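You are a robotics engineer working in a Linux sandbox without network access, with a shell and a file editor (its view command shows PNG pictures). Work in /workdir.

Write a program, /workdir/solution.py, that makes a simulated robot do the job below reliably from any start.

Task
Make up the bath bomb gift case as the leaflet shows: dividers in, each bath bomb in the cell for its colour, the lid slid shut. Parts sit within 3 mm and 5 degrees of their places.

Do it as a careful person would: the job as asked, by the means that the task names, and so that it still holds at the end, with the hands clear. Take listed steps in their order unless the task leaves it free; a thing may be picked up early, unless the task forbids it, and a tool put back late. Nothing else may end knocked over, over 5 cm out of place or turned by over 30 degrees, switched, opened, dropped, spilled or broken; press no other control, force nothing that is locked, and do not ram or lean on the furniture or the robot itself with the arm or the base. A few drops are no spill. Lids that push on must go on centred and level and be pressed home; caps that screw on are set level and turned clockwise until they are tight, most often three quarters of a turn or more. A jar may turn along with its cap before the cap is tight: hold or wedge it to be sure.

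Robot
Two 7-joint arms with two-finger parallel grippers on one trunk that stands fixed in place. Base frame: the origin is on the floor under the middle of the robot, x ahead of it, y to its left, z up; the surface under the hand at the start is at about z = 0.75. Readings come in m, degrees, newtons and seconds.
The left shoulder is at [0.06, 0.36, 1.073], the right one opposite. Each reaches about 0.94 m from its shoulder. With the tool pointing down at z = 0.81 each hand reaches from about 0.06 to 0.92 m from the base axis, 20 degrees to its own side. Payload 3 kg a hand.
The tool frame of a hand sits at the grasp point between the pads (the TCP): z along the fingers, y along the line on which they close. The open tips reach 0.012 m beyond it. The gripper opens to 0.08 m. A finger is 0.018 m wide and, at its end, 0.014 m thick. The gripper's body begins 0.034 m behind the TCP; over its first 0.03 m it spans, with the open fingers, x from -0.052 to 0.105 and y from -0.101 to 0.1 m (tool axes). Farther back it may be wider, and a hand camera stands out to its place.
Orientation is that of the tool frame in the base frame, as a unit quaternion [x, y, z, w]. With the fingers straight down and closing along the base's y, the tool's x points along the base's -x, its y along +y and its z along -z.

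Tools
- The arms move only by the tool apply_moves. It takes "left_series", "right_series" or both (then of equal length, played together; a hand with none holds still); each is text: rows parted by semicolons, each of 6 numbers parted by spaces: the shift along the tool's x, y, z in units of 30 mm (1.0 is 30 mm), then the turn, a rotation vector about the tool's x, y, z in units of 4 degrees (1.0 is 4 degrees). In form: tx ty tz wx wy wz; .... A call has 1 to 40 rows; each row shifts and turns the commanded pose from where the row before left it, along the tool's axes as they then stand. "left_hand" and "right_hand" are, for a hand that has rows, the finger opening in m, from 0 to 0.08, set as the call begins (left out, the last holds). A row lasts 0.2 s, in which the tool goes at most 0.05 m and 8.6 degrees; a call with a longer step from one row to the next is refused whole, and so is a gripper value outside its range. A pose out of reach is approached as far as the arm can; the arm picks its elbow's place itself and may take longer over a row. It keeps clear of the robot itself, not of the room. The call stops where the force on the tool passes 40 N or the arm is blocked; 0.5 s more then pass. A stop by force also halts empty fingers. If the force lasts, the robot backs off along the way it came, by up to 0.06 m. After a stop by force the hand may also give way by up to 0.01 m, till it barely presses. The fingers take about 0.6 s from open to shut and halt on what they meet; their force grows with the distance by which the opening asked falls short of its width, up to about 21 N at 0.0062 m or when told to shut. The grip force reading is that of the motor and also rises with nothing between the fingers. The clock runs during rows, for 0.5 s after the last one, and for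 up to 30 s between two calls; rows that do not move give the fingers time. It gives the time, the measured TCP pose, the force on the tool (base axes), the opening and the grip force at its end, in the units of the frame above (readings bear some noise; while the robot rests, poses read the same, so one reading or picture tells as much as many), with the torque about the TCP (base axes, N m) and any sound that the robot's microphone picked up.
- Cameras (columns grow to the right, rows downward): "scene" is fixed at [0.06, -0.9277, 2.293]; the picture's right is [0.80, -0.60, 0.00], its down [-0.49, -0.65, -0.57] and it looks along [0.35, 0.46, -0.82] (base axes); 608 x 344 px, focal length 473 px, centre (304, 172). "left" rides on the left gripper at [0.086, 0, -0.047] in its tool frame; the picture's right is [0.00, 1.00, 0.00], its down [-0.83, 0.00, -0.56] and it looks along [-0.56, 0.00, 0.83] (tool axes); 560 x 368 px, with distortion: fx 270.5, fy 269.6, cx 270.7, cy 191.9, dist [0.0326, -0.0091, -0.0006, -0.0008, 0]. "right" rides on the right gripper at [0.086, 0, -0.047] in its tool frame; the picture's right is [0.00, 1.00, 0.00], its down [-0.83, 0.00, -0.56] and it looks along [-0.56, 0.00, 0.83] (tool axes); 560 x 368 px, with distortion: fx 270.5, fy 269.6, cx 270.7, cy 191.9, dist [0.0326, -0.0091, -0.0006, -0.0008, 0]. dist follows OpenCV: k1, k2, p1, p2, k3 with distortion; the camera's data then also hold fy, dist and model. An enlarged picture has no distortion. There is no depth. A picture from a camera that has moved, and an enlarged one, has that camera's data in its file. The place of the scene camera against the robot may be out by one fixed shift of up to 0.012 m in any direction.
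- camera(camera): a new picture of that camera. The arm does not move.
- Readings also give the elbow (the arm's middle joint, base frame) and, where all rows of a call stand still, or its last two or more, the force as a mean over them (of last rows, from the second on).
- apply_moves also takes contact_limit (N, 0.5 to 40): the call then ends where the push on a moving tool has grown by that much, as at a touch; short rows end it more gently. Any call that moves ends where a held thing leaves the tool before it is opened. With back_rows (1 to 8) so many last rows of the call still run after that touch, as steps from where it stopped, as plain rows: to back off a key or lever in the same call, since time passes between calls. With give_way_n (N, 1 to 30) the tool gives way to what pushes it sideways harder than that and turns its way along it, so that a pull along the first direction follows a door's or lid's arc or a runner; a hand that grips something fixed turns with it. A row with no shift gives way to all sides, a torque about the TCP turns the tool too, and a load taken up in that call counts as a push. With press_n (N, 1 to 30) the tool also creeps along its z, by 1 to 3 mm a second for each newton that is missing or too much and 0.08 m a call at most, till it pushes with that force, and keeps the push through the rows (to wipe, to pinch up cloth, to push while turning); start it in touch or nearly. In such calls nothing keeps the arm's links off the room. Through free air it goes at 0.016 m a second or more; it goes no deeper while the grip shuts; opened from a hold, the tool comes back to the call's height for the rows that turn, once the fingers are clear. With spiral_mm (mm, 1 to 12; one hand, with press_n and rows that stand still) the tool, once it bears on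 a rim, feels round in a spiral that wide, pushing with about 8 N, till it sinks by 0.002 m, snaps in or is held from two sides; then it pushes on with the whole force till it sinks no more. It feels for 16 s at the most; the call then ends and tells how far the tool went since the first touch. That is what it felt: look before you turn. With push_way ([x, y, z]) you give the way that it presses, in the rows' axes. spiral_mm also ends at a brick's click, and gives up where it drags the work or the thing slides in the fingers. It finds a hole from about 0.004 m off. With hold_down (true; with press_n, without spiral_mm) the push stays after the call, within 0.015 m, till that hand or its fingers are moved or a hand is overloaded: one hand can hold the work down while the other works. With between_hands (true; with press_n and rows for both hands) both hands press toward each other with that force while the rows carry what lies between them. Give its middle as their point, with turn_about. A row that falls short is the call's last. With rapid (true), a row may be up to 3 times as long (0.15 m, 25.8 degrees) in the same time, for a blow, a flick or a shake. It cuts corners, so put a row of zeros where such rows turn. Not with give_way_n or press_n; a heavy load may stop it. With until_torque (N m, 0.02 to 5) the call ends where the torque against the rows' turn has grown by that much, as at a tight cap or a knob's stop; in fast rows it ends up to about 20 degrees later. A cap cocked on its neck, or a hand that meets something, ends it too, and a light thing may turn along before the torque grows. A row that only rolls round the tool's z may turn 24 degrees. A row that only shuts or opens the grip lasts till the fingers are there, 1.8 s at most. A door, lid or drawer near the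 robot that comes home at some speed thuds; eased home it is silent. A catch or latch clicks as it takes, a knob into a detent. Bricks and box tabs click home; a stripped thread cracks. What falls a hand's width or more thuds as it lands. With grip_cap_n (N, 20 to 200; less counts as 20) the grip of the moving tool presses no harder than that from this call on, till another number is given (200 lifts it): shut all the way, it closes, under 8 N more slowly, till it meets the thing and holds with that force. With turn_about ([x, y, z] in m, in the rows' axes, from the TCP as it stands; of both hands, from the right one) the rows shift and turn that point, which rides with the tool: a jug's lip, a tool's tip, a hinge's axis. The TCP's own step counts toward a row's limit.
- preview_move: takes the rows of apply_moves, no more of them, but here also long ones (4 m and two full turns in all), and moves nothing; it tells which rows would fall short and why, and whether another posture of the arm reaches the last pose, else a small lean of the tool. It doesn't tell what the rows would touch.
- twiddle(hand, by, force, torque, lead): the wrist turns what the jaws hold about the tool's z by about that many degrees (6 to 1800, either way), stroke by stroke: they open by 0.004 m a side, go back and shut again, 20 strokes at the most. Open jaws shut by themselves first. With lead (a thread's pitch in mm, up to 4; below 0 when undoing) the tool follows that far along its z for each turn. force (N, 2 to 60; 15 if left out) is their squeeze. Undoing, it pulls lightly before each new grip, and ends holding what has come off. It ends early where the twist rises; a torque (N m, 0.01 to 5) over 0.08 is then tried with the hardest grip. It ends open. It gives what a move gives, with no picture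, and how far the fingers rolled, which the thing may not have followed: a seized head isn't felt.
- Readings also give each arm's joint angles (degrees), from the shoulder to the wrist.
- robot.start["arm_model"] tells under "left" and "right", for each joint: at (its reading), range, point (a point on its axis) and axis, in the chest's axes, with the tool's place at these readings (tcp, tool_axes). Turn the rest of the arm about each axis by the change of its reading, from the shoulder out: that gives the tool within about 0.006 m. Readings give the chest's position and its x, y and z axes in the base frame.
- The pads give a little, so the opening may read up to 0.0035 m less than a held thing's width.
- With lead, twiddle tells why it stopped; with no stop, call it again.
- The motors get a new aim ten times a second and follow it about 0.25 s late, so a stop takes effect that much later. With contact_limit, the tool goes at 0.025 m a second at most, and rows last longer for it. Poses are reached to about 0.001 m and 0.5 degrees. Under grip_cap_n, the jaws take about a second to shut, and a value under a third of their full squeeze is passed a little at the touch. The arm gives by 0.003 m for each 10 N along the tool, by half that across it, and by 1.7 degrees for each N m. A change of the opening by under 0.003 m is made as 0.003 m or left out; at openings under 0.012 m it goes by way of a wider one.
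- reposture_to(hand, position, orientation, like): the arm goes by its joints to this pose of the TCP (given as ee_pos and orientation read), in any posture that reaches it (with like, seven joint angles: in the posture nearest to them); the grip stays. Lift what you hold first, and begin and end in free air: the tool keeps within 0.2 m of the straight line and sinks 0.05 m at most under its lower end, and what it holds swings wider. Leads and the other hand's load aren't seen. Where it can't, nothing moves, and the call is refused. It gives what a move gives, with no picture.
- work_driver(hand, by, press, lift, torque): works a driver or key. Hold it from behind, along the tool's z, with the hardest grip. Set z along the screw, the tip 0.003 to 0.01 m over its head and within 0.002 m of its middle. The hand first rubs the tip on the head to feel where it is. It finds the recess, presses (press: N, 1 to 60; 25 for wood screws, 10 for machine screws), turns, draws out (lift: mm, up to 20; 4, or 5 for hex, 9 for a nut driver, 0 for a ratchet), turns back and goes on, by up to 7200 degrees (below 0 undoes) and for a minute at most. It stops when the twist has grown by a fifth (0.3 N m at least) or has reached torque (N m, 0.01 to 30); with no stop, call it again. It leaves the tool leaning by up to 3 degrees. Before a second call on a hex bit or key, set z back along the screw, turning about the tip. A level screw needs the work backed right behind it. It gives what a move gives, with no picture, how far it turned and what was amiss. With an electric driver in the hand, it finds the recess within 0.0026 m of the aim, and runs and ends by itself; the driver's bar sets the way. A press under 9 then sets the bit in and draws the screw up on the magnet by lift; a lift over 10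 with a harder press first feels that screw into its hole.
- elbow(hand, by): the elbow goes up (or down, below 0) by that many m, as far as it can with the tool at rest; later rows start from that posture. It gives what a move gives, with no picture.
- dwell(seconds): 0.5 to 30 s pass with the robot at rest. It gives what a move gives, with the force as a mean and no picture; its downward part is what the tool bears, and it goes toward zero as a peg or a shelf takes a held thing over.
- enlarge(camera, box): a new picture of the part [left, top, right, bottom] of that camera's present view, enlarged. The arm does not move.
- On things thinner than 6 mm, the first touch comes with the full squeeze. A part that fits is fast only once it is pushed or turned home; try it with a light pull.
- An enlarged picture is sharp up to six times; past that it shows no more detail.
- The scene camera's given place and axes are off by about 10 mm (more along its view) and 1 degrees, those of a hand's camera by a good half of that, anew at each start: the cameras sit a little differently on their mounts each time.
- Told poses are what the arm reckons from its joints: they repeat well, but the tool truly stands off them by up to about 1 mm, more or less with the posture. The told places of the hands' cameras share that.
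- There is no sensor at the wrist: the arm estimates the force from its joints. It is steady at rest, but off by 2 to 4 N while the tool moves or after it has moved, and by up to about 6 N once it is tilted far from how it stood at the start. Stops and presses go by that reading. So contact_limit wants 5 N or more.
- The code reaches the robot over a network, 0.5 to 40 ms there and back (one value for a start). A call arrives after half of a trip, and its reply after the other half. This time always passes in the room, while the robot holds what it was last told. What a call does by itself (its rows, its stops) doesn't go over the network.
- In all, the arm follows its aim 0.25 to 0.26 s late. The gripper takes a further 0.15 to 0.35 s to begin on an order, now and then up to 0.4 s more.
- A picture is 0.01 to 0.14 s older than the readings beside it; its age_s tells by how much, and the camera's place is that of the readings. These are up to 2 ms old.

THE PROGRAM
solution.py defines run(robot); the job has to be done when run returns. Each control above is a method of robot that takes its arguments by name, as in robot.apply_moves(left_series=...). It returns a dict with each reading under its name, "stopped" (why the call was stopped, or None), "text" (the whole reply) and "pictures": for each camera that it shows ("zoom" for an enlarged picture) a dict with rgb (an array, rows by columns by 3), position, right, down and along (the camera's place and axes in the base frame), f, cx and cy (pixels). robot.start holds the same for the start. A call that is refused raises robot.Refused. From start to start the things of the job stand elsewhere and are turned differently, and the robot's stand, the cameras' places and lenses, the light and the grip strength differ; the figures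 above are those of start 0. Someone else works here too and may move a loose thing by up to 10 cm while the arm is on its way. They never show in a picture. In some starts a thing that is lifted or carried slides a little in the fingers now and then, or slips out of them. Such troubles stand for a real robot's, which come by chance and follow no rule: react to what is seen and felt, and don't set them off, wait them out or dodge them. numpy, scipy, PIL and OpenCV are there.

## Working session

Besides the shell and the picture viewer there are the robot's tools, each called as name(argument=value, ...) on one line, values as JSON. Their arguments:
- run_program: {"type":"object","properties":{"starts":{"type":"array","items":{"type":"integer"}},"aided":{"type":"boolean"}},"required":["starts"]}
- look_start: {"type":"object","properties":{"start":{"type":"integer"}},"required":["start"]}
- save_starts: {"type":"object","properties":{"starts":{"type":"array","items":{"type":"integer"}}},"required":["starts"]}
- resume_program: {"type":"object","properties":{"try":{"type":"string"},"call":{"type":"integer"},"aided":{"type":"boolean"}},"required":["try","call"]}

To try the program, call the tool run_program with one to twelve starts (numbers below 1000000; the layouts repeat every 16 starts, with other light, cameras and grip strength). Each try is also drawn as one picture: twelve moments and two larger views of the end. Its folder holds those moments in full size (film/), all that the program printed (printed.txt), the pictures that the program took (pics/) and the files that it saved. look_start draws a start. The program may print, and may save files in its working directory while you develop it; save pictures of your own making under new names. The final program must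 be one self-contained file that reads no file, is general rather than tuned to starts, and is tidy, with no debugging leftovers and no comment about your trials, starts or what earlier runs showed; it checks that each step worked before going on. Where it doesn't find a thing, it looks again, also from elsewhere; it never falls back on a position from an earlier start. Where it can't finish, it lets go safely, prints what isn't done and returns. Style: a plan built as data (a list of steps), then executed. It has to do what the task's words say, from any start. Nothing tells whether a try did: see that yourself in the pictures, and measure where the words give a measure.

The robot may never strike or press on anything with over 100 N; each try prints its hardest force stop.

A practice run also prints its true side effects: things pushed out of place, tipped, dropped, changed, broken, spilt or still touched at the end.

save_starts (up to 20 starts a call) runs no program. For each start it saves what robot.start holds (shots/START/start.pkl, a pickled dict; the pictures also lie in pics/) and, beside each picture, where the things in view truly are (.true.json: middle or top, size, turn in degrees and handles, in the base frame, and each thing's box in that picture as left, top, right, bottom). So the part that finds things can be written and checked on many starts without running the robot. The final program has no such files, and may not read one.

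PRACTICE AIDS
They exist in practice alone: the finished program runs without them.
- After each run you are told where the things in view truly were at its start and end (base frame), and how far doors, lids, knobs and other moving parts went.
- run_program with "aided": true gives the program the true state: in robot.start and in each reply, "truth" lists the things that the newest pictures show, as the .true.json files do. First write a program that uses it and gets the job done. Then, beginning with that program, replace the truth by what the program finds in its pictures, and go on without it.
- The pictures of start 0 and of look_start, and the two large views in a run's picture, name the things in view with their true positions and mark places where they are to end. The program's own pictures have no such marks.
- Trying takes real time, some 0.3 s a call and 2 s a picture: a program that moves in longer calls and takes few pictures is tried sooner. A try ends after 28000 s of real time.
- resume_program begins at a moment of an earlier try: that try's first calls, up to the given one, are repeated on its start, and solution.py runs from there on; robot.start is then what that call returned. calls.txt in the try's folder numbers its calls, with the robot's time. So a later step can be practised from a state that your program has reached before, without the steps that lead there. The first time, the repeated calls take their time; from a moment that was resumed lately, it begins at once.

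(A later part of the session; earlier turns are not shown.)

```bash
cd /workdir && cat src/p2_arm.py && sed -n 1,230p src/p3_job.py
```

```text
# ---------------------------------------------------------------- moving

TRAVEL = TABLE + 110
CARRY = 140
LOOSE = 99


class Stuck(Exception):
    """A step that could not be done."""


class Arm:
    def __init__(self, robot, side, readings):
        self.robot, self.side, self.readings = robot, side, readings
        self.eye, self.balance = np.eye(4), np.ones(3)
        self.calibrated, self.gripped, self.taken_at = False, None, None
        start = robot.start
        joint = np.array(start["arm_model"][side]["point"][1]) @ np.array(start["chest axes"])
        self.shoulder = 1000 * (joint + start["chest position"])
        self.lens = start["pictures"][side]
        self.mount = inv(self.pose) @ camera_pose(self.lens)
        self.rest_pose = down(450, np.sign(self.shoulder[1]) * 430, TABLE + 330)

    @property
    def pose(self):
        pose = nudge(*1000 * np.array(self.readings[self.side + "_ee_pos"]))
        pose[:3, :3] = Rotation.from_quat(self.readings[self.side + "_orientation"]).as_matrix()
        return pose

    @property
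    def opening(self):
        return 1000 * self.readings[self.side + "_opening"]

    def reaches(self, pose):
        """Whether the wrist stays near enough to the shoulder."""
        flange = carry(pose, (0, 0, -207)) - self.shoulder
        along = flange @ pose[:3, 2]
        return np.hypot(norm(flange - along * pose[:3, 2]) - 88, along) < 708

    def leaning(self, pose, limit, about):
        """The pose, leant outward about a point as little as reach needs, and by limit at the most."""
        x, y = (about - self.shoulder)[:2] / norm((about - self.shoulder)[:2])
        for angle in range(limit + 1):
            leant = nudge(*about, angle * y, -angle * x) @ nudge(*-about) @ pose
            if self.reaches(leant):
                break
        return leant

    def send(self, steps, opening=None, **options):
        """Play steps (shift and turn in tool axes). True if they ran to their end."""
        if opening is not None:
            options[self.side + "_hand"] = opening / 1000
        rows = [" ".join("%.5f" % value for value in np.divide(step, (30, 30, 30, 4, 4, 4))) for step in steps]
        for first in range(0, len(rows), 40):
            reply = self.robot.apply_moves(**{self.side + "_series": ";".join(rows[first:first + 40])}, **options)
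            self.readings.update(reply)
            log_move(self, steps, opening, options, reply)  #DEV
            if reply["stopped"]:
                return False
        return True

    def steps(self, poses, pace=35.0):
        """Steps of at most pace mm that lead from the present pose straight through these."""
        steps, at = [], self.pose
        for goal in poses:
            whole = gap(at, goal)
            count = int(max(norm(whole[:3]) / pace, norm(whole[3:]) / min(7.0, pace / 4))) + 1
            for k in range(count):
                back = nudge(0, 0, 0, *(-k / count * whole[3:]))
                steps.append(np.r_[carry(back, whole[:3] / count), whole[3:] / count])
            at = goal
        return steps

    def move(self, *poses, opening=None, pace=35.0, **options):
        return self.send(self.steps(poses, pace) + [np.zeros(6)], opening, **options)

    def travel(self, goal, opening=None, pace=35.0):
        """Go to the goal over the top of everything on the table."""
        here = self.pose
        poses = [raised(pose, TRAVEL - pose[2, 3]) for pose in (here, goal) if pose[2, 3] < TRAVEL - 5]
        if not self.move(*poses, goal, opening=opening, pace=pace) or norm(gap(self.pose, goal)[:3]) > 15:
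            raise Stuck("the %s arm did not get where it was sent" % self.side)

    def align(self, goal, tolerance):
        """Bring the tool to a pose close by, to within a tolerance along and about each of its axes.

        The motors round off very short steps, so the tool swings out and comes back, each time by
        another length, until it lands well.
        """
        for length in (3.0, 4.1, 2.6, 3.6, 4.6, 2.8, 3.3, 4.3, 2.4, 3.8, 3.1, 4.8):
            miss = gap(self.view().tool, goal)
            note("      align", miss.round(2))  #DEV
            axes = abs(miss) > tolerance
            if not axes.any():
                return
            swing = axes * length * (1, 1, 1, 0.45, 0.45, 0.45)
            step = axes * miss * np.where(abs(miss) > (0.8, 0.8, 0.8, 0.4, 0.4, 0.4), 0.9, 0.5)
            self.send([gap(np.eye(4), nudge(*step) @ inv(nudge(*swing))), np.zeros(6), swing] + [np.zeros(6)] * 2)

    def advance(self, depth, pace=5.0, **options):
        """Go along the fingers only."""
        count = int(abs(depth) / pace) + 1
        return self.send([(0, 0, depth / count, 0, 0, 0)] * count + [np.zeros(6)], **options)

    def touch_down(self, goal):
        if not self.move(goal, contact_limit=15):
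            raise Stuck("the %s hand met something on its way down" % self.side)

    def take(self, what, least, most):
        """Shut the fingers on something that is between least and most wide."""
        self.send([np.zeros(6)] * 5, 0)
        self.gripped, self.taken_at = self.opening, self.pose
        if not least < self.opening < most:
            self.release()
            raise Stuck(what + " was missed")

    def lift(self, height):
        if not self.advance(self.pose[2, 3] - TABLE - height, pace=12):
            raise Stuck("the load did not come up")

    def check_load(self):
        """The pads sink in further once less of the load lies between them."""
        if self.opening < self.gripped - 0.15:
            raise Stuck("the load slid in the fingers")

    def release(self, wider=7.5, back=40):
        self.send([np.zeros(6)] * 4, min(self.gripped + wider, 80))
        self.taken_at = None
        self.advance(-back, pace=15)

    def put_back(self):
        """Set down what the hand holds where it was taken, and let go."""
        if self.taken_at is None:
            return
        if self.opening > 1.5 and norm(gap(self.pose, self.taken_at)[:3]) > 5:
            above = self.taken_at @ nudge(z=-60)
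            self.move(raised(self.pose, TABLE + CARRY - self.pose[2, 3]), pace=10)
            self.move(raised(above, TABLE + CARRY - above[2, 3]), above, pace=25)
            self.align(above, (1, 0.25, LOOSE, 0.3, 0.5, 0.12))
            self.advance(gap(self.pose, self.taken_at)[2], contact_limit=12)
        self.release()

    def view(self, points=None):
        """An enlarged picture that takes in these points, or else the camera's whole view."""
        size = np.array(self.lens["rgb"].shape[1::-1])
        low, high = np.zeros(2), size
        if points is not None:
            local = carry(inv(self.pose @ self.mount @ self.eye), points)
            pixels = self.lens["f"] * local[:, :2] / np.maximum(local[:, 2:], 1) + (self.lens["cx"], self.lens["cy"])
            low = np.clip(pixels.min(0) - 8, 0, size - 40)
            high = np.clip(pixels.max(0) + 8, low + 40, size)
        reply = self.robot.enlarge(camera=self.side, box=[int(value) for value in (*low, *high)])
        return View(reply["pictures"]["zoom"], self)

    def look(self, target, distance, yaw, pitch, opening=None):
        """Aim the camera at the target from this far, pitch being its angle from straight down."""
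        target = np.asarray(target, float)
        camera = nudge(*target, rz=yaw) @ nudge(ry=180 - pitch) @ nudge(z=-distance, rz=90)
        self.travel(self.leaning(camera @ inv(self.mount), 40, target), opening)

    def park(self):
        if norm(gap(self.pose, self.rest_pose)[:3]) > 10:
            self.travel(self.rest_pose)


# ---------------------------------------------------------------- the job

EYE_PLAY = (12, 12, 12, 1, 1, 1)
IN_HAND = (3, 3, 1, 2, 1, 1)
ANY_HEIGHT = np.arange(-21, 22, 3.5)  # by which a camera that is not yet calibrated may see the table off
FOUND, FOUND_AFAR = 0.55, 0.6  # the least share of its edges by which a thing counts as seen
TRAY_PLAY = 41  # how far from its place the tray may be left
LID_OUT = 195.5  # the lid's front edge then lies on the ledge, just short of the lips
DEEPEST = TABLE + RIM - 31  # any lower, the body of the gripper would meet the rim


def box_corners(pose, x, y, heights):
    return carry(pose, [(s * x, t * y, z) for s in BOTH for t in BOTH for z in heights])


def on_table(pose):
    return nudge(*pose[:2, 3], TABLE, rz=heading(pose))


def tipped(shape, near, far):
    """How a divider has moved when its two ends have risen by this much."""
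    middle = nudge(z=-DIVIDER_HEIGHT / 2)
    return middle @ nudge(z=(near + far) / 2, rx=np.degrees((near - far) / 2 / shape.half)) @ inv(middle)


def rises_of(shape, pose):
    return carry(pose, [(0, s * shape.half, 0) for s in BOTH])[:, 2]


class Job:
    def __init__(self, robot):
        readings = dict(robot.start)
        self.left, self.right = Arm(robot, "left", readings), Arm(robot, "right", readings)
        self.refused = robot.Refused
        self.case = self.case_home = self.tray = self.tray_home = None
        self.tray_known = self.lid_on = False
        self.dividers = []
        self.bombs = []
        self.missed_holds = []

    @property
    def case_shape(self):
        return CASES[len(self.dividers)]

    def use(self, side):
        """This arm, with the other one out of its way."""
        arm, other = (self.left, self.right) if side == "left" else (self.right, self.left)
        other.park()
        return arm

    def let_go(self):
        for arm in (self.left, self.right):
            arm.put_back()

    def stand_clear(self):
        for arm in (self.left, self.right):
            arm.park()

    def look_again(self):
        """Forget where the loose things were, find the case anew, and see that no divider has been pulled up."""
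        self.tray_known, self.bombs = False, []
        self.find_case()
        if self.left.calibrated and not self.lid_on and not self.workable(self.case):
            self.bring_case()
        if len(self.dividers) < len(DIVIDERS):
            for divider in self.dividers:
                self.seat_divider(*divider)

    # ---- the case

    def find_case(self):
        arm = self.use("left")
        for x, y in ((500, 100), (500, -50), (600, 200), (400, 100)):
            arm.travel(down(x, y, TABLE + 370), opening=80)
            guess = nudge(x + 200, y - 100, TABLE)
            view = arm.view(box_corners(guess, 200, 280, (0, RIM)))
            pose, support = locate(view, self.case_shape, guess, 220, 25, FREE, ANY_HEIGHT[::2], count=8)
            log("find_case", pose, support, [view], self.case_shape)  #DEV
            if support > FOUND_AFAR:
                self.case = on_table(pose)
                self.case_home = self.case if self.case_home is None else self.case_home
                return
        raise Stuck("the case was not found")

    def calibrate(self, side, looks):
        """Work out how the hand's camera sits on its mount, from views of the case from several sides."""
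        arm = self.use(side)
        arm.eye, self.case = np.eye(4), on_table(self.case)
        corners = box_corners(np.eye(4), 90, 100, (LEDGE,))
        views, seen = [], []
        for yaw, pitch, aside in looks:
            arm.look(carry(self.case, (0, 0, 45)) + carry(nudge(rz=yaw), (0, aside, 0)), 270, yaw, pitch, opening=80)
            view = arm.view(box_corners(self.case, 115, 125, (20, RIM)))
            pose, support = locate(view, self.case_shape, self.case, 40, 3, FREE, ANY_HEIGHT)
            log("cal", pose, support, [view], self.case_shape)  #DEV
            if support < FOUND:
                raise Stuck("the case is not where it was")
            views.append(view)
            seen.append(carry(inv(view.camera) @ pose, corners))

        def misses(x):
            placed = carry(self.case @ nudge(x[0], x[1], rz=x[2]), corners)
            return np.ravel([carry(view.told @ nudge(*x[3:]), points) - placed for view, points in zip(views, seen)])

        x = np.zeros(9)
        for tolerance in (100, 3, 1):
            x = solve(misses, x, (50, 50, 10) + EYE_PLAY, tolerance)
        miss = abs(misses(x)).max()
        if miss > 4:
            raise Stuck("the views of the case disagree")
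        self.case = self.case @ nudge(x[0], x[1], rz=x[2])
        arm.eye, arm.calibrated = nudge(*x[3:]), True
        log("calibrated %s eye %s miss %.1f" % (side, gap(np.eye(4), arm.eye).round(2), miss), self.case)  #DEV
        arm.balance = balance(views, self.case)

    def see_case(self, arm, blockers=()):
        """Bring the case's pose up to date from where the hand is."""
        view = arm.view(box_corners(self.case, 100, 110, (20, RIM)))
        own = view.blockers + list(blockers)
        view.blockers = own + [(nudge(*centre), BOMB_BOX) for _, centre in self.bombs]
        pose, support = refine(view, self.case_shape, self.case)
        moved = locate(view, self.case_shape, self.case, 12, 3)
        if moved[1] > support + 0.06:
            pose, support = moved
        log("see_case", pose, support, [view], self.case_shape)  #DEV
        if support < FOUND:
            raise Stuck("the case is not where it was")
        self.case = pose
        view.blockers = own + [(pose, self.case_shape.boxes)]
        return view

    def workable(self, case):
        left = [raised(case @ seat @ shape.hold, z) for shape, _, seat in DIVIDERS.values() for z in (9, 115)]
        right = [self.right.leaning(case @ down(CELL_X, y, z), lean, carry(case, (CELL_X, y, z)))
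                 for y, z, lean in ((CELL_Y, 65, 8), (CELL_Y, 110, 8), (0, 50, 4))]
        return all(map(self.left.reaches, left)) and all(map(self.right.reaches, right))

    def bring_case(self):
        """Draw the case toward the robot by its end wall until both hands reach into it."""
        if self.workable(self.case) and abs(heading(self.case)) < 8:
            return
        arm = self.use("left")
        holds = [down(x, 99, LEDGE - 1) @ nudge(ry=-lean) for x, lean in ((-28, 0), (-55, 0), (-55, 10))]
        hold = next((hold for hold in holds if arm.reaches(self.case @ hold)), holds[-1])
        arm.travel(raised(self.case @ hold, 110), opening=30)
        self.see_case(arm)
        goal = nudge(*self.case[:3, 3])
        while not self.workable(nudge(x=4) @ goal):
            goal = nudge(x=-2) @ goal
        arm.move(raised(self.case @ hold, 25))
        arm.touch_down(self.case @ hold)
        arm.take("the wall of the case", 5, 13)
        arm.move(goal @ hold, pace=8)
        arm.release()
        self.case = goal
        arm.travel(raised(self.case @ hold, 110))
        self.see_case(arm)
        if not self.workable(self.case):
            raise Stuck("the case is still out of reach")

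    # ---- the tray with the dividers and the lid

    def find_tray(self):
        arm = self.use("left")
        middle = nudge(-35, 270) @ self.case_home if self.tray is None else self.tray
        for x, y in ((0, 0), (90, 0), (-90, 0), (0, 100), (0, -100)):
            pose = nudge(middle[0, 3] + x, middle[1, 3] + y, TABLE)
            for reach, turn in ((130, 20), (15, 3)):
                arm.look(pose[:3, 3], 400, 0, 22, opening=80)
                view = arm.view(box_corners(pose, 170 + reach, 135 + reach, (18,)))
                pose, support = locate(view, TRAY, pose, reach, turn, FLAT, count=1)
                log("tray", pose, support, [view], TRAY)  #DEV
            if support > FOUND_AFAR:
                self.tray, self.tray_known = pose, True
                return
        raise Stuck("the tray with the dividers and the lid was not found")

    @property
    def tray_drawn(self):
        """How much nearer to the robot the tray stands than it did at first."""
        return self.tray_home[0, 3] - self.tray[0, 3]

    def pull_tray(self, shape, pose):
        """Draw the tray by this divider until the hand reaches the last one and stays clear of the leaflet.

        True if that was needed.
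        """
        arm = self.left
        by = max(0, 35 - self.tray_drawn)
        while not arm.reaches(nudge(x=-by) @ self.tray @ down(148, 12, 36)):
            by += 2
        if by > 6:
            self.take_divider(shape, pose)
            arm.move(nudge(x=-by) @ arm.pose, pace=8)
            arm.release()
            self.tray = nudge(x=-by) @ self.tray
        return by > 6

    def push_tray_back(self):
        arm = self.use("left")
        if not self.tray_known:
            self.find_tray()
        if self.tray_drawn < TRAY_PLAY:
            return
        hold, push = self.tray @ down(-159, 0, 23, -90), nudge(x=self.tray_drawn - 10)
        arm.travel(raised(hold, 30), opening=36)
        arm.touch_down(hold)
        arm.take("the rim of the tray", 1, 16)
        arm.move(push @ hold, pace=8)
        arm.release()
        self.tray = push @ self.tray
        self.find_tray()
        if self.tray_drawn > TRAY_PLAY:
            raise Stuck("the tray did not go back")

    # ---- dividers

    def divider_in_tray(self, shape, holder):
        """The pose of the divider in this holder, or None if the holder is empty."""
        arm = self.left
        guess = self.tray @ nudge(holder, 0, 36)
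        arm.travel(raised(guess @ nudge(-50, 15) @ shape.hold, 84), opening=11)
        view = arm.view(box_corners(guess, 15, shape.half + 12, (0, -DIVIDER_HEIGHT)))
        pose, support = fit_standing(view, shape.on_grey, guess)
        log("divider %s" % gap(guess, pose).round(1), pose, support, [view], shape)  #DEV
        if support < FOUND:
            return None
        self.tray = on_table(pose @ nudge(-holder, gap(pose, guess)[1]))
```

```bash
cd /workdir && sed -n 230,640p src/p3_job.py && cat src/p4_plan.py
```

```text
        self.tray = on_table(pose @ nudge(-holder, gap(pose, guess)[1]))
        self.tray_home = self.tray if self.tray_home is None else self.tray_home
        return pose

    def divider_in_case(self, shape, seat):
        """By how much each end of the divider stands proud of its seat."""
        arm = self.left
        arm.look(carry(self.case @ seat, (0, 0, 0)), 220, -45, 30, opening=0)
        view = self.see_case(arm)
        view.blockers += [(self.case @ place, other.boxes) for other, place in self.dividers if place is not seat]
        seat = self.case @ seat
        poses = [seat @ tipped(shape, near, far) for near in np.arange(0, 42, 1.5) for far in np.arange(0, 42, 1.5)]
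        pose, support = sweep(view, shape, poses, (0.5, 3, 2, 1, 0.3, 0.3))
        rises = rises_of(shape, inv(seat) @ pose)
        log("in case %s" % rises.round(1), pose, support, [view], shape)  #DEV
        if support < FOUND:
            raise Stuck("the divider is seen neither in its holder nor in its slots")
        return rises

    def take_divider(self, shape, pose):
        """Grip the divider where it stands. Gives its pose in the hand."""
        arm = self.left
        by_rim = gap(self.tray, pose)[0] > 130
        hold = pose @ nudge(x=-1.0 * by_rim) @ shape.hold
        arm.travel(raised(hold, 30), opening=11)
        arm.align(raised(hold, 30), (1, 0.4, 1, 0.6, 0.3, 0.5))
        if by_rim:  # the far finger only passes the rim of the tray when it lies close to the divider
            arm.advance(gap(arm.pose, hold)[2] - 11, contact_limit=15)
            arm.send([np.zeros(6)] * 5, 5)
        arm.advance(gap(arm.pose, hold)[2], pace=4, contact_limit=12)
        arm.take("the divider", 2, 6)
        offset = gap(arm.view().tool @ inv(shape.hold), pose)
        return inv(shape.hold) @ nudge(*offset * (0, 1, 1, 1, 0, 0))  # the pads centre it and set it straight

    def divider_in_hand(self, shape, held):
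        """The divider's pose in the hand, put right sideways by the hand's own camera."""
        arm = self.left
        view = arm.view(carry(arm.pose @ held, [(s * 12, y, 0) for s in BOTH for y in (shape.half + 8, 25)]))
        pose = refine(view, shape, view.tool @ held, (1, 0.05, 0.05, 0.02, 0.1, 0.5), (1.5, 1, 0.5))[0]
        log("held %s" % gap(inv(shape.hold), inv(view.tool) @ pose).round(2), pose, None, [view], shape)  #DEV
        return inv(view.tool) @ pose

    def check_divider(self, shape, held):
        """See from the side that the divider has not slid in the fingers, for it would then wedge in the case."""
        self.left.check_load()
        guess = self.left.pose @ held
        view = self.right.view(box_corners(guess, 10, shape.half + 5, (5, -65)))
        view.blockers += [(self.left.pose, HAND_BOXES), (self.case, self.case_shape.boxes)]
        play = (1.5, 1.5, 2, 1, 0.3, 0.3)
        poses = [guess @ tipped(shape, near, far) for near in range(-24, 13, 2) for far in range(-50, 23, 2)]
        pose, support = sweep(view, shape, poses, play)
        log("watch %s %.2f" % (rises_of(shape, inv(guess) @ pose).round(1), refine(view, shape, guess, play)[1]), pose, support, [view], shape)  #DEV
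        if rises_of(shape, inv(guess) @ pose).min() < -7 and support > refine(view, shape, guess, play)[1] + 0.1:
            raise Stuck("the divider slid in the fingers")

    def insert_divider(self, shape, held, seat):
        """Lower the divider into its slots, swaying as it enters them, and let it sink the last of the way."""
        arm = self.left
        over_rim, over_liner = RIM - FLOOR + 6, LINER - FLOOR + 5
        for height in (CARRY - 25, over_rim):
            arm.travel(raised(self.case @ seat @ inv(held), height), pace=25)
            self.check_divider(shape, held)
            self.see_case(arm, [(arm.pose @ held, shape.boxes * (2, 1.02, 1))])
        goal = self.case @ seat @ inv(held)
        arm.align(raised(goal, over_rim), (0.3, 0.6, 1, 0.3, 0.25, 0.3))
        self.check_divider(shape, held)
        if not arm.advance(gap(arm.pose, raised(goal, over_liner))[2], pace=3, contact_limit=12):
            raise Stuck("the divider met the wall of the case")
        arm.align(raised(goal, over_liner), (LOOSE, 0.17, LOOSE, LOOSE, LOOSE, 0.08))
        self.check_divider(shape, held)
        zigzag = [arm.pose @ nudge(0, 1.5 * (-1) ** depth, depth) for depth in range(3, 10)]
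        if not arm.move(*zigzag, arm.pose @ nudge(z=10), pace=1.7, contact_limit=12):
            raise Stuck("the divider missed its slots")
        if not arm.advance(arm.pose[2, 3] - DEEPEST, pace=2, contact_limit=12) and self.comes_free(shape, held):
            raise Stuck("the divider jammed in its slots")
        arm.release()

    def comes_free(self, shape, held):
        """Draw a jammed divider up a little, and set it down again if the case comes along."""
        arm = self.left
        arm.advance(-25)
        view = arm.view(box_corners(self.case, 100, 110, (20, RIM)))
        view.blockers.append((arm.pose @ held, shape.boxes * (2, 1.02, 1)))
        log("comes free", *refine(view, self.case_shape, self.case), [view], self.case_shape)  #DEV
        if refine(view, self.case_shape, self.case)[1] > 0.7:
            return True
        arm.advance(25, pace=3, contact_limit=12)
        return False

    def seat_divider(self, shape, seat):
        """See that the divider is down in its slots, and press on it with shut fingers while it is not."""
        arm = self.left
        for _ in range(4):
            rises = self.divider_in_case(shape, seat)
            if rises.max() < 2:
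                return
            top = self.case @ seat @ down(0, np.clip(4 * (rises[0] - rises[1]), -15, 15), 12, -90)
            arm.travel(raised(top, rises.max() + 5))
            arm.advance(rises.max() + 7, pace=3, contact_limit=12)
        raise Stuck("the divider does not go down into its slots")

    def fit_divider(self, shape, holder, seat):
        arm = self.use("left")
        if not self.tray_known:
            self.find_tray()
        pose = self.divider_in_tray(shape, holder)
        if pose is not None and self.pull_tray(shape, pose):
            pose = self.divider_in_tray(shape, holder)
        if pose is not None:
            self.right.look(carry(self.case, (0, 0, RIM)), 400, 45 if shape is LONG else 85, 50, opening=80)
            held = self.take_divider(shape, pose)
            arm.lift(CARRY)
            self.insert_divider(shape, self.divider_in_hand(shape, held), seat)
        self.seat_divider(shape, seat)
        self.dividers.append((shape, seat))

    # ---- bombs

    def over_case(self, centre):
        return (abs(carry(inv(self.case), centre)[:2]) < (94, 103)).all()

    def cell_of(self, centre):
        x, y, z = carry(inv(self.case), centre)
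        if self.over_case(centre) and z < LINER + 5:
            return round(x / CELL_X), round(y / CELL_Y)
        return None

    def see_cells(self):
        """Bring the list of bombs up to date for those in the case, looking twice unless all are seen."""
        arm = self.use("right")
        self.bombs = [bomb for bomb in self.bombs if not self.over_case(bomb[1])]
        for distance, yaw in ((240, 0), (270, 30)):
            arm.look(carry(self.case, (0, 0, LINER)), distance, yaw, 10, opening=80)
            view = self.see_case(arm)
            self.bombs += [(colour, centre) for colour, centre in bombs_in(view)
                           if self.over_case(centre) and all(norm(centre - other) > 30 for _, other in self.bombs)]
            log("cells %s" % [(c[0], self.cell_of(p)) for c, p in self.bombs], None, None, [view], [p for _, p in self.bombs])  #DEV
            if self.full:
                break
        return view

    def spare_bombs(self, colour):
        """Bombs of this colour that are not in a cell of theirs: those seen before, then those of new looks."""
        for look in (None, ("right", 20, -310), ("right", -120, -100), ("right", 60, -520), ("left", 0, 250),
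                     ("right", 130, -150), ("right", -150, -600), ("left", -120, 450)):
            if look:
                arm = self.use(look[0])
                arm.look((self.case[0, 3] + look[1], self.case[1, 3] + look[2], TABLE), 420, 0, 25, opening=80)
                view = arm.view()
                seen = [bomb for bomb in bombs_in(view) if not self.over_case(bomb[1]) and bomb[1][0] < 1000]
                log("bombs %s" % [(c[0], p.round().tolist()) for c, p in seen], None, None, [view], [p for _, p in seen])  #DEV
                self.bombs = seen + [bomb for bomb in self.bombs if self.over_case(bomb[1])]
            spare = [centre for kind, centre in self.bombs
                     if kind == colour and self.cell_of(centre) not in CELLS[colour]]
            yield from sorted(spare, key=lambda centre: norm(centre - self.case[:3, 3]))

    def bomb_hold(self, arm, centre):
        """The pose for a grip that is low and little turned, with the hand clear of the rest."""
        others = np.array([other for _, other in self.bombs if norm(other - centre) > 30] + [np.zeros(3)])
        hand = [(x, s * y, z) for s in BOTH for x in (-10, 0, 10) for y, z in ((29, 12), (43, 12), (43, -6), (53, -20))]
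        hand += [(x, y, -34) for x in range(-30, 106, 15) for y in range(-100, 101, 20) if x < 35 or abs(y) < 35]
        choices = []
        for yaw in range(-90, 91, 5):
            for above in (2, 10, 18):
                hold = arm.leaning(down(*centre[:2], max(centre[2] + above, TABLE + 32), yaw), 25, centre)
                points = carry(hold, hand)
                room = min(norm(points[:, None] - others, axis=2).min() - BOMB_RADIUS,
                           (abs(carry(inv(self.case), points)) - (94, 103, RIM)).max(1).min())
                missed = sum(norm(gap(hold, other)) < 25 for other in self.missed_holds)
                choices.append((min(room, 4) - 0.02 * abs(yaw) - 0.3 * above - 5 * missed, hold))
        return max(choices, key=lambda choice: choice[0])[1]

    def take_bomb(self, colour, centres):
        """Grip the first of these bombs that a close look bears out. Gives the arm and the bomb's middle in hand."""
        for centre in centres:
            far = self.right.leaning(down(*centre), 20, centre)
            arm = self.use("right" if self.right.reaches(far) else "left")
            arm.travel(self.bomb_hold(arm, centre) @ nudge(z=-80), opening=58)
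            view = arm.view(box_corners(nudge(*centre), 45, 45, (0,)))
            near = [seen for kind, seen in bombs_in(view, centre[2]) if kind == colour and norm(seen - centre) < 25]
            self.bombs = [bomb for bomb in self.bombs if norm(bomb[1] - centre) > 20]
            if not near:
                log("bomb missing", None, None, [view], [centre])  #DEV
                continue
            centre = fit_bomb(view, near, radii=(2, 1.5, 1))[0]
            log("bomb", nudge(*centre), None, [view], [centre])  #DEV
            hold = self.bomb_hold(arm, centre)
            self.missed_holds.append(hold)
            arm.move(hold @ nudge(z=-38))
            if not arm.advance(gap(arm.pose, hold)[2], contact_limit=15):
                raise Stuck("the hand met something on its way to the bomb")
            arm.take("the bomb", 30, 48)
            self.missed_holds.pop()
            return arm, carry(inv(arm.pose), centre) * (1, 0, 1)
        raise Stuck("no %s bomb was found" % colour)

    def set_bomb(self, arm, held, colour, cell):
        """Let the bomb go over the middle of the cell, as low as the walls allow."""
        x, y = cell[0] * CELL_X, cell[1] * CELL_Y
        lowest = {0: LINER + 4.5, 1: LEDGE + 2, -1: RIM + 2}[cell[1]]

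        def over_cell(tips):
            pose = self.case @ down(x, y, tips + 12) @ nudge(-held[0], -held[1])
            pose = arm.leaning(pose, 12, carry(pose, held))
            return raised(pose, TABLE + tips - box_corners(pose, 9, 40, (12,))[:, 2].min())

        arm.travel(over_cell(100), pace=25)
        self.see_case(arm, [(arm.pose @ nudge(*held), BOMB_BOX * 1.1)])
        view = arm.view(box_corners(arm.pose @ nudge(*held), 30, 30, (0,)))
        guesses = carry(view.tool, [held + (x, 0, z) for x in (-4, 0, 4) for z in (-3, 1, 5, 9)])
        centre, support = fit_bomb(view, guesses, (3, 3, 3))
        log("in hand %s %s" % (held.round(1), carry(inv(view.tool), centre).round(1)), nudge(*centre), support, [view], [centre])  #DEV
        if support > FOUND:
            held = carry(inv(view.tool), centre)
        if arm.opening > 25:
            above = over_cell(lowest) @ nudge(z=-14)
            arm.move(above, pace=15)
            arm.align(above, (0.6, 0.6, 1.5, 2, 2, 2))
            arm.advance(gap(arm.pose, over_cell(lowest))[2], contact_limit=12)
            note("release", carry(inv(self.case) @ arm.pose, held).round(1) - (x, y, 0))  #DEV
        arm.release(8, 100 - lowest)
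        if cell[0] < 0:
            arm.move(nudge(x=40) @ arm.pose)
        view = self.see_case(arm)
        self.bombs += [bomb for bomb in bombs_in(view) if self.cell_of(bomb[1]) == cell]
        if not self.filled(colour, cell):
            log("not in cell", None, None, [view], [])  #DEV
            raise Stuck("the bomb is not in its cell")

    def filled(self, colour, cell):
        return any(kind == colour and self.cell_of(centre) == cell for kind, centre in self.bombs)

    @property
    def full(self):
        return all(self.filled(colour, cell) for colour, cell in FILLING)

    def place_bomb(self, colour, cell):
        if not self.bombs:
            self.see_cells()
        if not self.filled(colour, cell):
            self.set_bomb(*self.take_bomb(colour, self.spare_bombs(colour)), colour, cell)

    def roll_bomb(self, centre, middle):
        """Roll a bomb to the middle of its cell under the shut fingers; it goes half as far as they do."""
        arm = self.right
        touch = arm.leaning(down(*centre) @ nudge(z=-BOMB_RADIUS - 10), 12, centre)
        arm.travel(touch @ nudge(z=-20), opening=0)
        arm.align(touch @ nudge(z=-20), (1.5, 1.5, 0.7, 2, 2, 2))
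        arm.advance(gap(arm.pose, touch)[2], pace=4)
        arm.move(nudge(*2 * (middle - centre)) @ arm.pose, pace=2)
        arm.advance(-20)

    def centre_bombs(self):
        """See that every cell has its bomb, and roll those that lie off the middle."""
        for tolerance in (1.8, 1.8, 2.1, 2.5):
            view = self.see_cells()
            if not self.full:
                for colour, cell in FILLING:
                    self.place_bomb(colour, cell)
                continue
            middles = [carry(self.case, (x * CELL_X, y * CELL_Y, FLOOR + BOMB_RADIUS)) for _, (x, y) in FILLING]
            around = np.array([(x, y, 0) for x in (-2.5, 0, 2.5) for y in (-4, 0, 4)])
            centres = [fit_bomb(view, middle + around, (10, 10, 0.1), in_cell=True)[0] for middle in middles]
            note("offsets", (np.array(centres) - middles)[:, :2].round(1).tolist())  #DEV
            off = [(centre, middle) for centre, middle in zip(centres, middles) if norm(centre - middle) > tolerance]
            if not off:
                return
            for centre, middle in off:
                self.roll_bomb(centre, middle)
        raise Stuck("the bombs do not all lie in the middle of their cells")

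    # ---- the lid

    def lid_at(self, out, rise=0.0):
        """The lid's pose when it is slid out this far."""
        return self.case @ nudge(0, out + 1.5, LEDGE + rise)

    def find_lid(self):
        arm = self.use("left")
        guess = self.tray @ LID_ON_TRAY
        for distance, reach, turn, play, rises in ((260, 20, 4, LEVEL, (0,)), (380, 130, 30, FREE, (-22, -8, 0, 14))):
            arm.look(guess[:3, 3], distance, 0, 25, opening=80)
            view = arm.view(box_corners(guess, 90 + reach, 100 + reach, (0, 20)))
            pose, support = locate(view, LID, guess, reach, turn, play, rises)
            log("lid", pose, support, [view], LID)  #DEV
            if support > FOUND:
                return pose
        raise Stuck("the lid was not found")

    def lid_on_case(self):
        """The pose of the lid over the cells: in its grooves, or riding on one rail or on both."""
        arm = self.use("left")
        arm.look(carry(self.case, (0, 0, LEDGE)), 260, 0, 25, opening=80)
        view = self.see_case(arm)
        view.blockers = view.blockers[:1]
        poses = [self.lid_at(out, rise) @ nudge(x, ry=roll) for rise, roll in ((5, 3.2), (0, 0), (5, -3.2), (10, 0))
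                 for out in range(-3, 25) for x in range(-3, 4)]
        pose, support = sweep(view, LID, poses, (2, 2, 1, 0.5, 0.5, 1))
        log("lid shut %s" % gap(self.lid_at(0), pose).round(2), pose, support, [view], LID)  #DEV
        if support < FOUND:
            raise Stuck("the lid is not seen on the case")
        return pose

    def take_lid(self, pose):
        """Grip the lid by its handle. Gives its pose in the hand."""
        arm = self.left
        hold = pose @ down(0, HANDLE_Y, 17.5)
        arm.travel(hold @ nudge(z=-25), opening=28)
        arm.touch_down(hold)
        arm.take("the handle of the lid", 8, 15)
        return inv(arm.pose) @ pose

    def lid_in_hand(self, held):
        """The lid's pose in the left hand, as the right camera sees it before the case's open end."""
        self.left.check_load()
        hand = [(self.left.pose, HAND_BOXES)]
        self.see_case(self.right, hand)
        guess = self.left.pose @ held
        view = self.right.view(box_corners(guess, 95, 105, (-10, 10)))
        view.blockers += hand
        about = nudge(0, HANDLE_Y, 12)
        poses = [guess @ about @ nudge(x, 0, z, rx=sag) @ inv(about)
                 for x in range(-3, 4) for z in range(-2, 3) for sag in np.arange(-4, 4.1, 0.5)]
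        pose, support = max(refine(view, LID, guess, IN_HAND), sweep(view, LID, poses, IN_HAND), key=lambda fit: fit[1])
        log("lid held %s" % gap(guess, pose).round(2), pose, support, [view], LID)  #DEV
        if support < FOUND:
            raise Stuck("the lid is not seen in the hand")
        return inv(self.left.pose) @ pose

    def start_lid(self, held):
        """Lay the lid's front edge on the ledge, swaying so that it drops between the rails, and start it
        under their lips."""
        def nose_down(out, x=0.0, rise=0.0):
            return self.lid_at(out, rise - 0.5) @ nudge(x, rx=0.6) @ inv(held)

        for sway in (3.5, 5):
            zigzag = ((0, 9), (sway, 7), (-sway, 5), (sway, 3), (-sway, 1), (0, 0))
            self.left.move(*[nose_down(LID_OUT, x, rise) for x, rise in zigzag], pace=3)
            self.left.move(nose_down(LID_OUT - 21), pace=4, contact_limit=15)
            lid = self.left.pose @ self.lid_in_hand(held)
            _, y, z = carry(inv(self.case) @ lid, [(s * 89, -100.5, 0) for s in BOTH]).max(0)
            note("front edge", round(y, 1), round(z, 1))  #DEV
            if y < 81 and z < LEDGE + 3.5:
                return
            self.left.move(nose_down(LID_OUT), pace=4)
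        raise Stuck("the lid does not go into its grooves")

    def push_lid(self, held):
        """Slide the lid home. From half way on one finger pushes it, so that the hand cannot lift the case."""
        arm = self.left
        home = carry(held, (0, HANDLE_Y, 0))[1] - 5  # along the grooves the pads tell best where the handle is
        if arm.move(*[self.lid_at(out, 0.2) @ inv(held) for out in (140, 100)], contact_limit=15):
            arm.send([np.zeros(6)] * 3, arm.gripped + 4)
            arm.move(self.lid_at(home, 0.2) @ inv(held), contact_limit=15)
        if gap(self.lid_at(0), arm.pose @ held)[1] > 10:
            arm.send([np.zeros(6)] * 5, 0)
            raise Stuck("the lid jams in its grooves")

    def slide_lid(self, held):
        arm = self.left
        arm.lift(100)
        arm.move(self.lid_at(LID_OUT, 30) @ inv(held), pace=15)
        self.right.look(carry(self.case, (0, 110, LEDGE)), 280, 45, 30, opening=80)
        held = self.lid_in_hand(held)
        arm.move(self.lid_at(LID_OUT, 14) @ inv(held), pace=8)
        held = self.lid_in_hand(held)
        try:
            self.start_lid(held)
            self.right.park()
            self.push_lid(held)
        except Stuck:
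            arm.move(self.lid_at(LID_OUT + 5, 0.2) @ inv(held), pace=8)
            self.right.park()
            raise
        arm.release(12)

    def is_shut(self, lid):
        _, y, z = abs(carry(inv(self.lid_at(0)) @ lid, [(s * 89, 0, 0) for s in BOTH])).max(0)
        return y < 2.2 and z < 4

    def shut_lid(self):
        arm = self.left
        if self.lid_on:
            lid = self.lid_on_case()
            if self.is_shut(lid):
                return
            held = self.take_lid(lid)
            arm.move(self.case @ nudge(y=LID_OUT) @ inv(self.case) @ arm.pose, pace=8)
            arm.taken_at, self.lid_on = self.tray @ LID_ON_TRAY @ inv(held), False
        else:
            held = self.take_lid(self.find_lid())
        self.slide_lid(held)
        self.lid_on = True
        if not self.is_shut(self.lid_on_case()):
            raise Stuck("the lid is not shut")


# ---------------------------------------------------------------- the plan

TRIES = 5
PLAN = [
    ("find the case", Job.find_case, ()),
    ("calibrate the left camera", Job.calibrate, ("left", ((25, 48, 0), (0, 35, 90), (-30, 15, 0), (-75, 35, -70)))),
    ("bring the case within reach", Job.bring_case, ()),
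    ("calibrate the right camera", Job.calibrate, ("right", ((-15, 48, 0), (0, 35, -90), (30, 15, 0), (65, 35, 60)))),
    ("find the tray", Job.find_tray, ()),
    *[("fit the %s divider" % name, Job.fit_divider, divider) for name, divider in DIVIDERS.items()],
    *[("put a %s bomb in cell %s" % place, Job.place_bomb, place) for place in FILLING],
    ("check all the cells", Job.centre_bombs, ()),
    ("slide the lid shut", Job.shut_lid, ()),
    ("push the tray back", Job.push_tray_back, ()),
]
LEAVING = [
    ("let go", Job.let_go, ()),
    ("take the hands clear", Job.stand_clear, ()),
]


def carry_out(job, name, step, arguments):
    """Do one step; after a mishap let go, look again and have another try. True if it got done."""
    for attempt in range(TRIES):
        note("=====", name)  #DEV
        try:
            if attempt:
                job.let_go()
                job.look_again()
            step(job, *arguments)
            return True
        except (Stuck, job.refused, ValueError, cv2.error) as why:
            print("%s: %s" % (name, why))
            note("STUCK", why)  #DEV
    return False


def run(robot):
    job = Job(robot)
    _ARMS.extend((job.left, job.right))  #DEV
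    for number, step in enumerate(PLAN):
        if not carry_out(job, *step):
            print("Not done:", "; ".join(name for name, _, _ in PLAN[number:]))
            break
    for name, step, arguments in LEAVING:
        carry_out(job, name, step, arguments)
    finish(job)  #DEV
```

```bash
cd /workdir && cat dev/build.sh && cat > dev/t_quality.py <<'EOF'
import cv2, numpy as np, glob, os
rows=[]
for d in sorted(glob.glob('/workdir/shots/*'), key=lambda s:int(os.path.basename(s))):
    n=int(os.path.basename(d))
    out=[n]
    for cam in ('left','right'):
        im=cv2.imread(f'{d}/pics/000_{cam}.png').astype(np.float32)
        g=im.mean(2)
        # grain: median abs of high-pass
        hp=g-cv2.GaussianBlur(g,(0,0),1.0)
        grain=np.median(abs(hp))
        # sharpness: ratio of strongest fine gradient to coarse gradient
        f=np.hypot(cv2.Sobel(g,cv2.CV_32F,1,0,ksize=1),cv2.Sobel(g,cv2.CV_32F,0,1,ksize=1))
        gb=cv2.GaussianBlur(g,(0,0),2)
        c=np.hypot(cv2.Sobel(gb,cv2.CV_32F,1,0,ksize=1),cv2.Sobel(gb,cv2.CV_32F,0,1,ksize=1))
        m=c>np.percentile(c,98)
        sharp=np.percentile(f[m],90)/np.percentile(c[m],90)
        mean=im.reshape(-1,3).mean(0)[::-1]
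        out+= [round(float(g.mean())), round(float(grain),2), round(float(sharp),2), round(float(mean[0]/mean[1]),2), round(float(mean[2]/mean[1]),2), round(float((im.max(2)>250).mean()),2)]
    rows.append(out)
print('start | L: mean grain sharp r/g b/g sat | R: ...')
for r in rows: print(r[0], r[1:7], r[7:])
EOF
python3 dev/t_quality.py
```

```text
#!/bin/bash
# build.sh dev|final [extra files]
cd /workdir
if [ "$1" = final ]; then cat src/p[0-9]_*.py | grep -v '#DEV' > solution.py
else shift; cat src/p[0-9]_*.py src/dev_tail.py "$@" > solution.py; fi
python3 -c "import ast;ast.parse(open('solution.py').read())" && wc -l solution.py
start | L: mean grain sharp r/g b/g sat | R: ...
0 [99, 0.8, 2.58, 1.2, 0.68, 0.0] [86, 0.64, 2.5, 1.3, 0.58, 0.0]
1 [75, 0.65, 1.93, 1.2, 0.67, 0.0] [79, 0.57, 2.08, 1.26, 0.65, 0.0]
2 [92, 1.06, 2.61, 1.2, 0.64, 0.0] [95, 1.37, 1.9, 1.28, 0.57, 0.0]
3 [87, 0.64, 2.44, 1.07, 0.72, 0.0] [86, 1.37, 1.99, 1.28, 0.62, 0.0]
4 [107, 0.97, 3.01, 1.2, 0.7, 0.0] [96, 0.91, 2.67, 1.3, 0.61, 0.0]
5 [94, 0.93, 2.15, 1.21, 0.65, 0.0] [89, 1.38, 2.14, 1.24, 0.62, 0.0]
6 [72, 0.9, 1.86, 1.15, 0.75, 0.0] [85, 1.11, 2.47, 1.34, 0.58, 0.0]
7 [90, 1.44, 2.06, 1.18, 0.71, 0.0] [91, 0.92, 2.51, 1.34, 0.57, 0.0]
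8 [88, 1.09, 2.42, 1.16, 0.69, 0.0] [82, 0.79, 2.07, 1.3, 0.57, 0.0]
9 [76, 1.01, 2.33, 1.22, 0.66, 0.0] [86, 0.79, 2.23, 1.36, 0.58, 0.0]
10 [99, 1.32, 2.42, 1.12, 0.69, 0.0] [117, 1.28, 2.77, 1.33, 0.58, 0.07]
11 [86, 0.89, 2.58, 1.23, 0.68, 0.0] [82, 1.15, 2.49, 1.37, 0.65, 0.0]
12 [90, 0.8, 2.64, 1.13, 0.71, 0.0] [97, 1.49, 2.42, 1.21, 0.62, 0.0]
13 [77, 1.52, 2.34, 1.21, 0.66, 0.0] [86, 0.88, 2.92, 1.27, 0.67, 0.0]
14 [118, 1.45, 2.41, 1.21, 0.67, 0.01] [108, 1.04, 2.93, 1.28, 0.6, 0.0]
15 [103, 1.39, 2.03, 1.13, 0.77, 0.0] [99, 1.59, 2.81, 1.24, 0.62, 0.01]
16 [88, 1.16, 2.92, 1.28, 0.65, 0.0] [92, 0.77, 2.11, 1.28, 0.6, 0.0]
18 [100, 0.91, 3.13, 1.16, 0.72, 0.0] [89, 1.51, 2.76, 1.34, 0.61, 0.0]
24 [82, 0.79, 2.62, 1.16, 0.7, 0.0] [81, 0.85, 2.29, 1.21, 0.64, 0.0]
26 [83, 1.08, 2.61, 1.13, 0.69, 0.0] [95, 1.03, 2.65, 1.19, 0.65, 0.0]
42 [91, 0.6, 2.32, 1.19, 0.67, 0.0] [87, 0.68, 2.77, 1.15, 0.66, 0.0]
300 [97, 1.23, 3.34, 1.16, 0.74, 0.0] [100, 1.05, 1.91, 1.26, 0.64, 0.0]
301 [77, 0.99, 2.46, 1.1, 0.76, 0.0] [120, 1.16, 2.23, 1.21, 0.68, 0.02]
302 [92, 1.48, 1.95, 1.17, 0.69, 0.0] [85, 0.65, 2.32, 1.23, 0.61, 0.0]
303 [62, 0.64, 2.72, 1.39, 0.6, 0.0] [100, 1.0, 2.76, 1.29, 0.61, 0.0]
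304 [79, 0.58, 3.15, 1.15, 0.71, 0.0] [93, 1.02, 2.13, 1.28, 0.59, 0.0]
305 [130, 1.12, 3.05, 1.18, 0.71, 0.08] [107, 0.83, 2.03, 1.25, 0.64, 0.0]
306 [84, 1.16, 2.66, 1.25, 0.69, 0.0] [85, 1.19, 2.43, 1.29, 0.64, 0.0]
307 [104, 1.05, 3.03, 1.24, 0.67, 0.0] [120, 1.19, 3.03, 1.31, 0.59, 0.09]
308 [104, 0.9, 2.51, 1.19, 0.68, 0.0] [95, 1.56, 2.27, 1.27, 0.62, 0.0]
309 [75, 1.59, 2.65, 1.18, 0.68, 0.0] [92, 0.73, 2.55, 1.32, 0.57, 0.0]
310 [91, 0.72, 2.58, 1.12, 0.76, 0.0] [97, 1.55, 2.03, 1.29, 0.66, 0.0]
311 [76, 0.58, 2.27, 1.18, 0.69, 0.0] [100, 0.78, 2.75, 1.33, 0.58, 0.0]
312 [96, 0.71, 2.98, 1.2, 0.68, 0.0] [93, 0.63, 2.06, 1.3, 0.59, 0.0]
313 [105, 1.08, 2.3, 1.19, 0.63, 0.0] [98, 1.41, 2.35, 1.33, 0.55, 0.0]
314 [92, 0.62, 3.04, 1.11, 0.74, 0.0] [81, 0.62, 2.46, 1.31, 0.61, 0.0]
315 [87, 1.28, 2.42, 1.09, 0.76, 0.0] [91, 0.79, 2.75, 1.21, 0.7, 0.0]
316 [117, 1.03, 2.19, 1.26, 0.67, 0.03] [104, 1.34, 2.46, 1.29, 0.62, 0.0]
317 [72, 1.36, 2.78, 1.18, 0.69, 0.0] [78, 1.45, 2.2, 1.29, 0.63, 0.0]
318 [87, 0.64, 2.51, 1.19, 0.69, 0.0] [95, 0.72, 2.19, 1.21, 0.68, 0.0]
319 [105, 1.04, 3.03, 1.14, 0.7, 0.01] [103, 0.79, 1.88, 1.28, 0.6, 0.0]
1010 [104, 1.43, 2.19, 1.25, 0.65, 0.0] [101, 1.23, 2.09, 1.33, 0.55, 0.0]
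500003 [86, 1.63, 2.39, 1.2, 0.7, 0.0] [85, 0.84, 3.07, 1.27, 0.61, 0.0]
```

```bash
cd /workdir && dev/build.sh dev
```

```text
1355 solution.py
```

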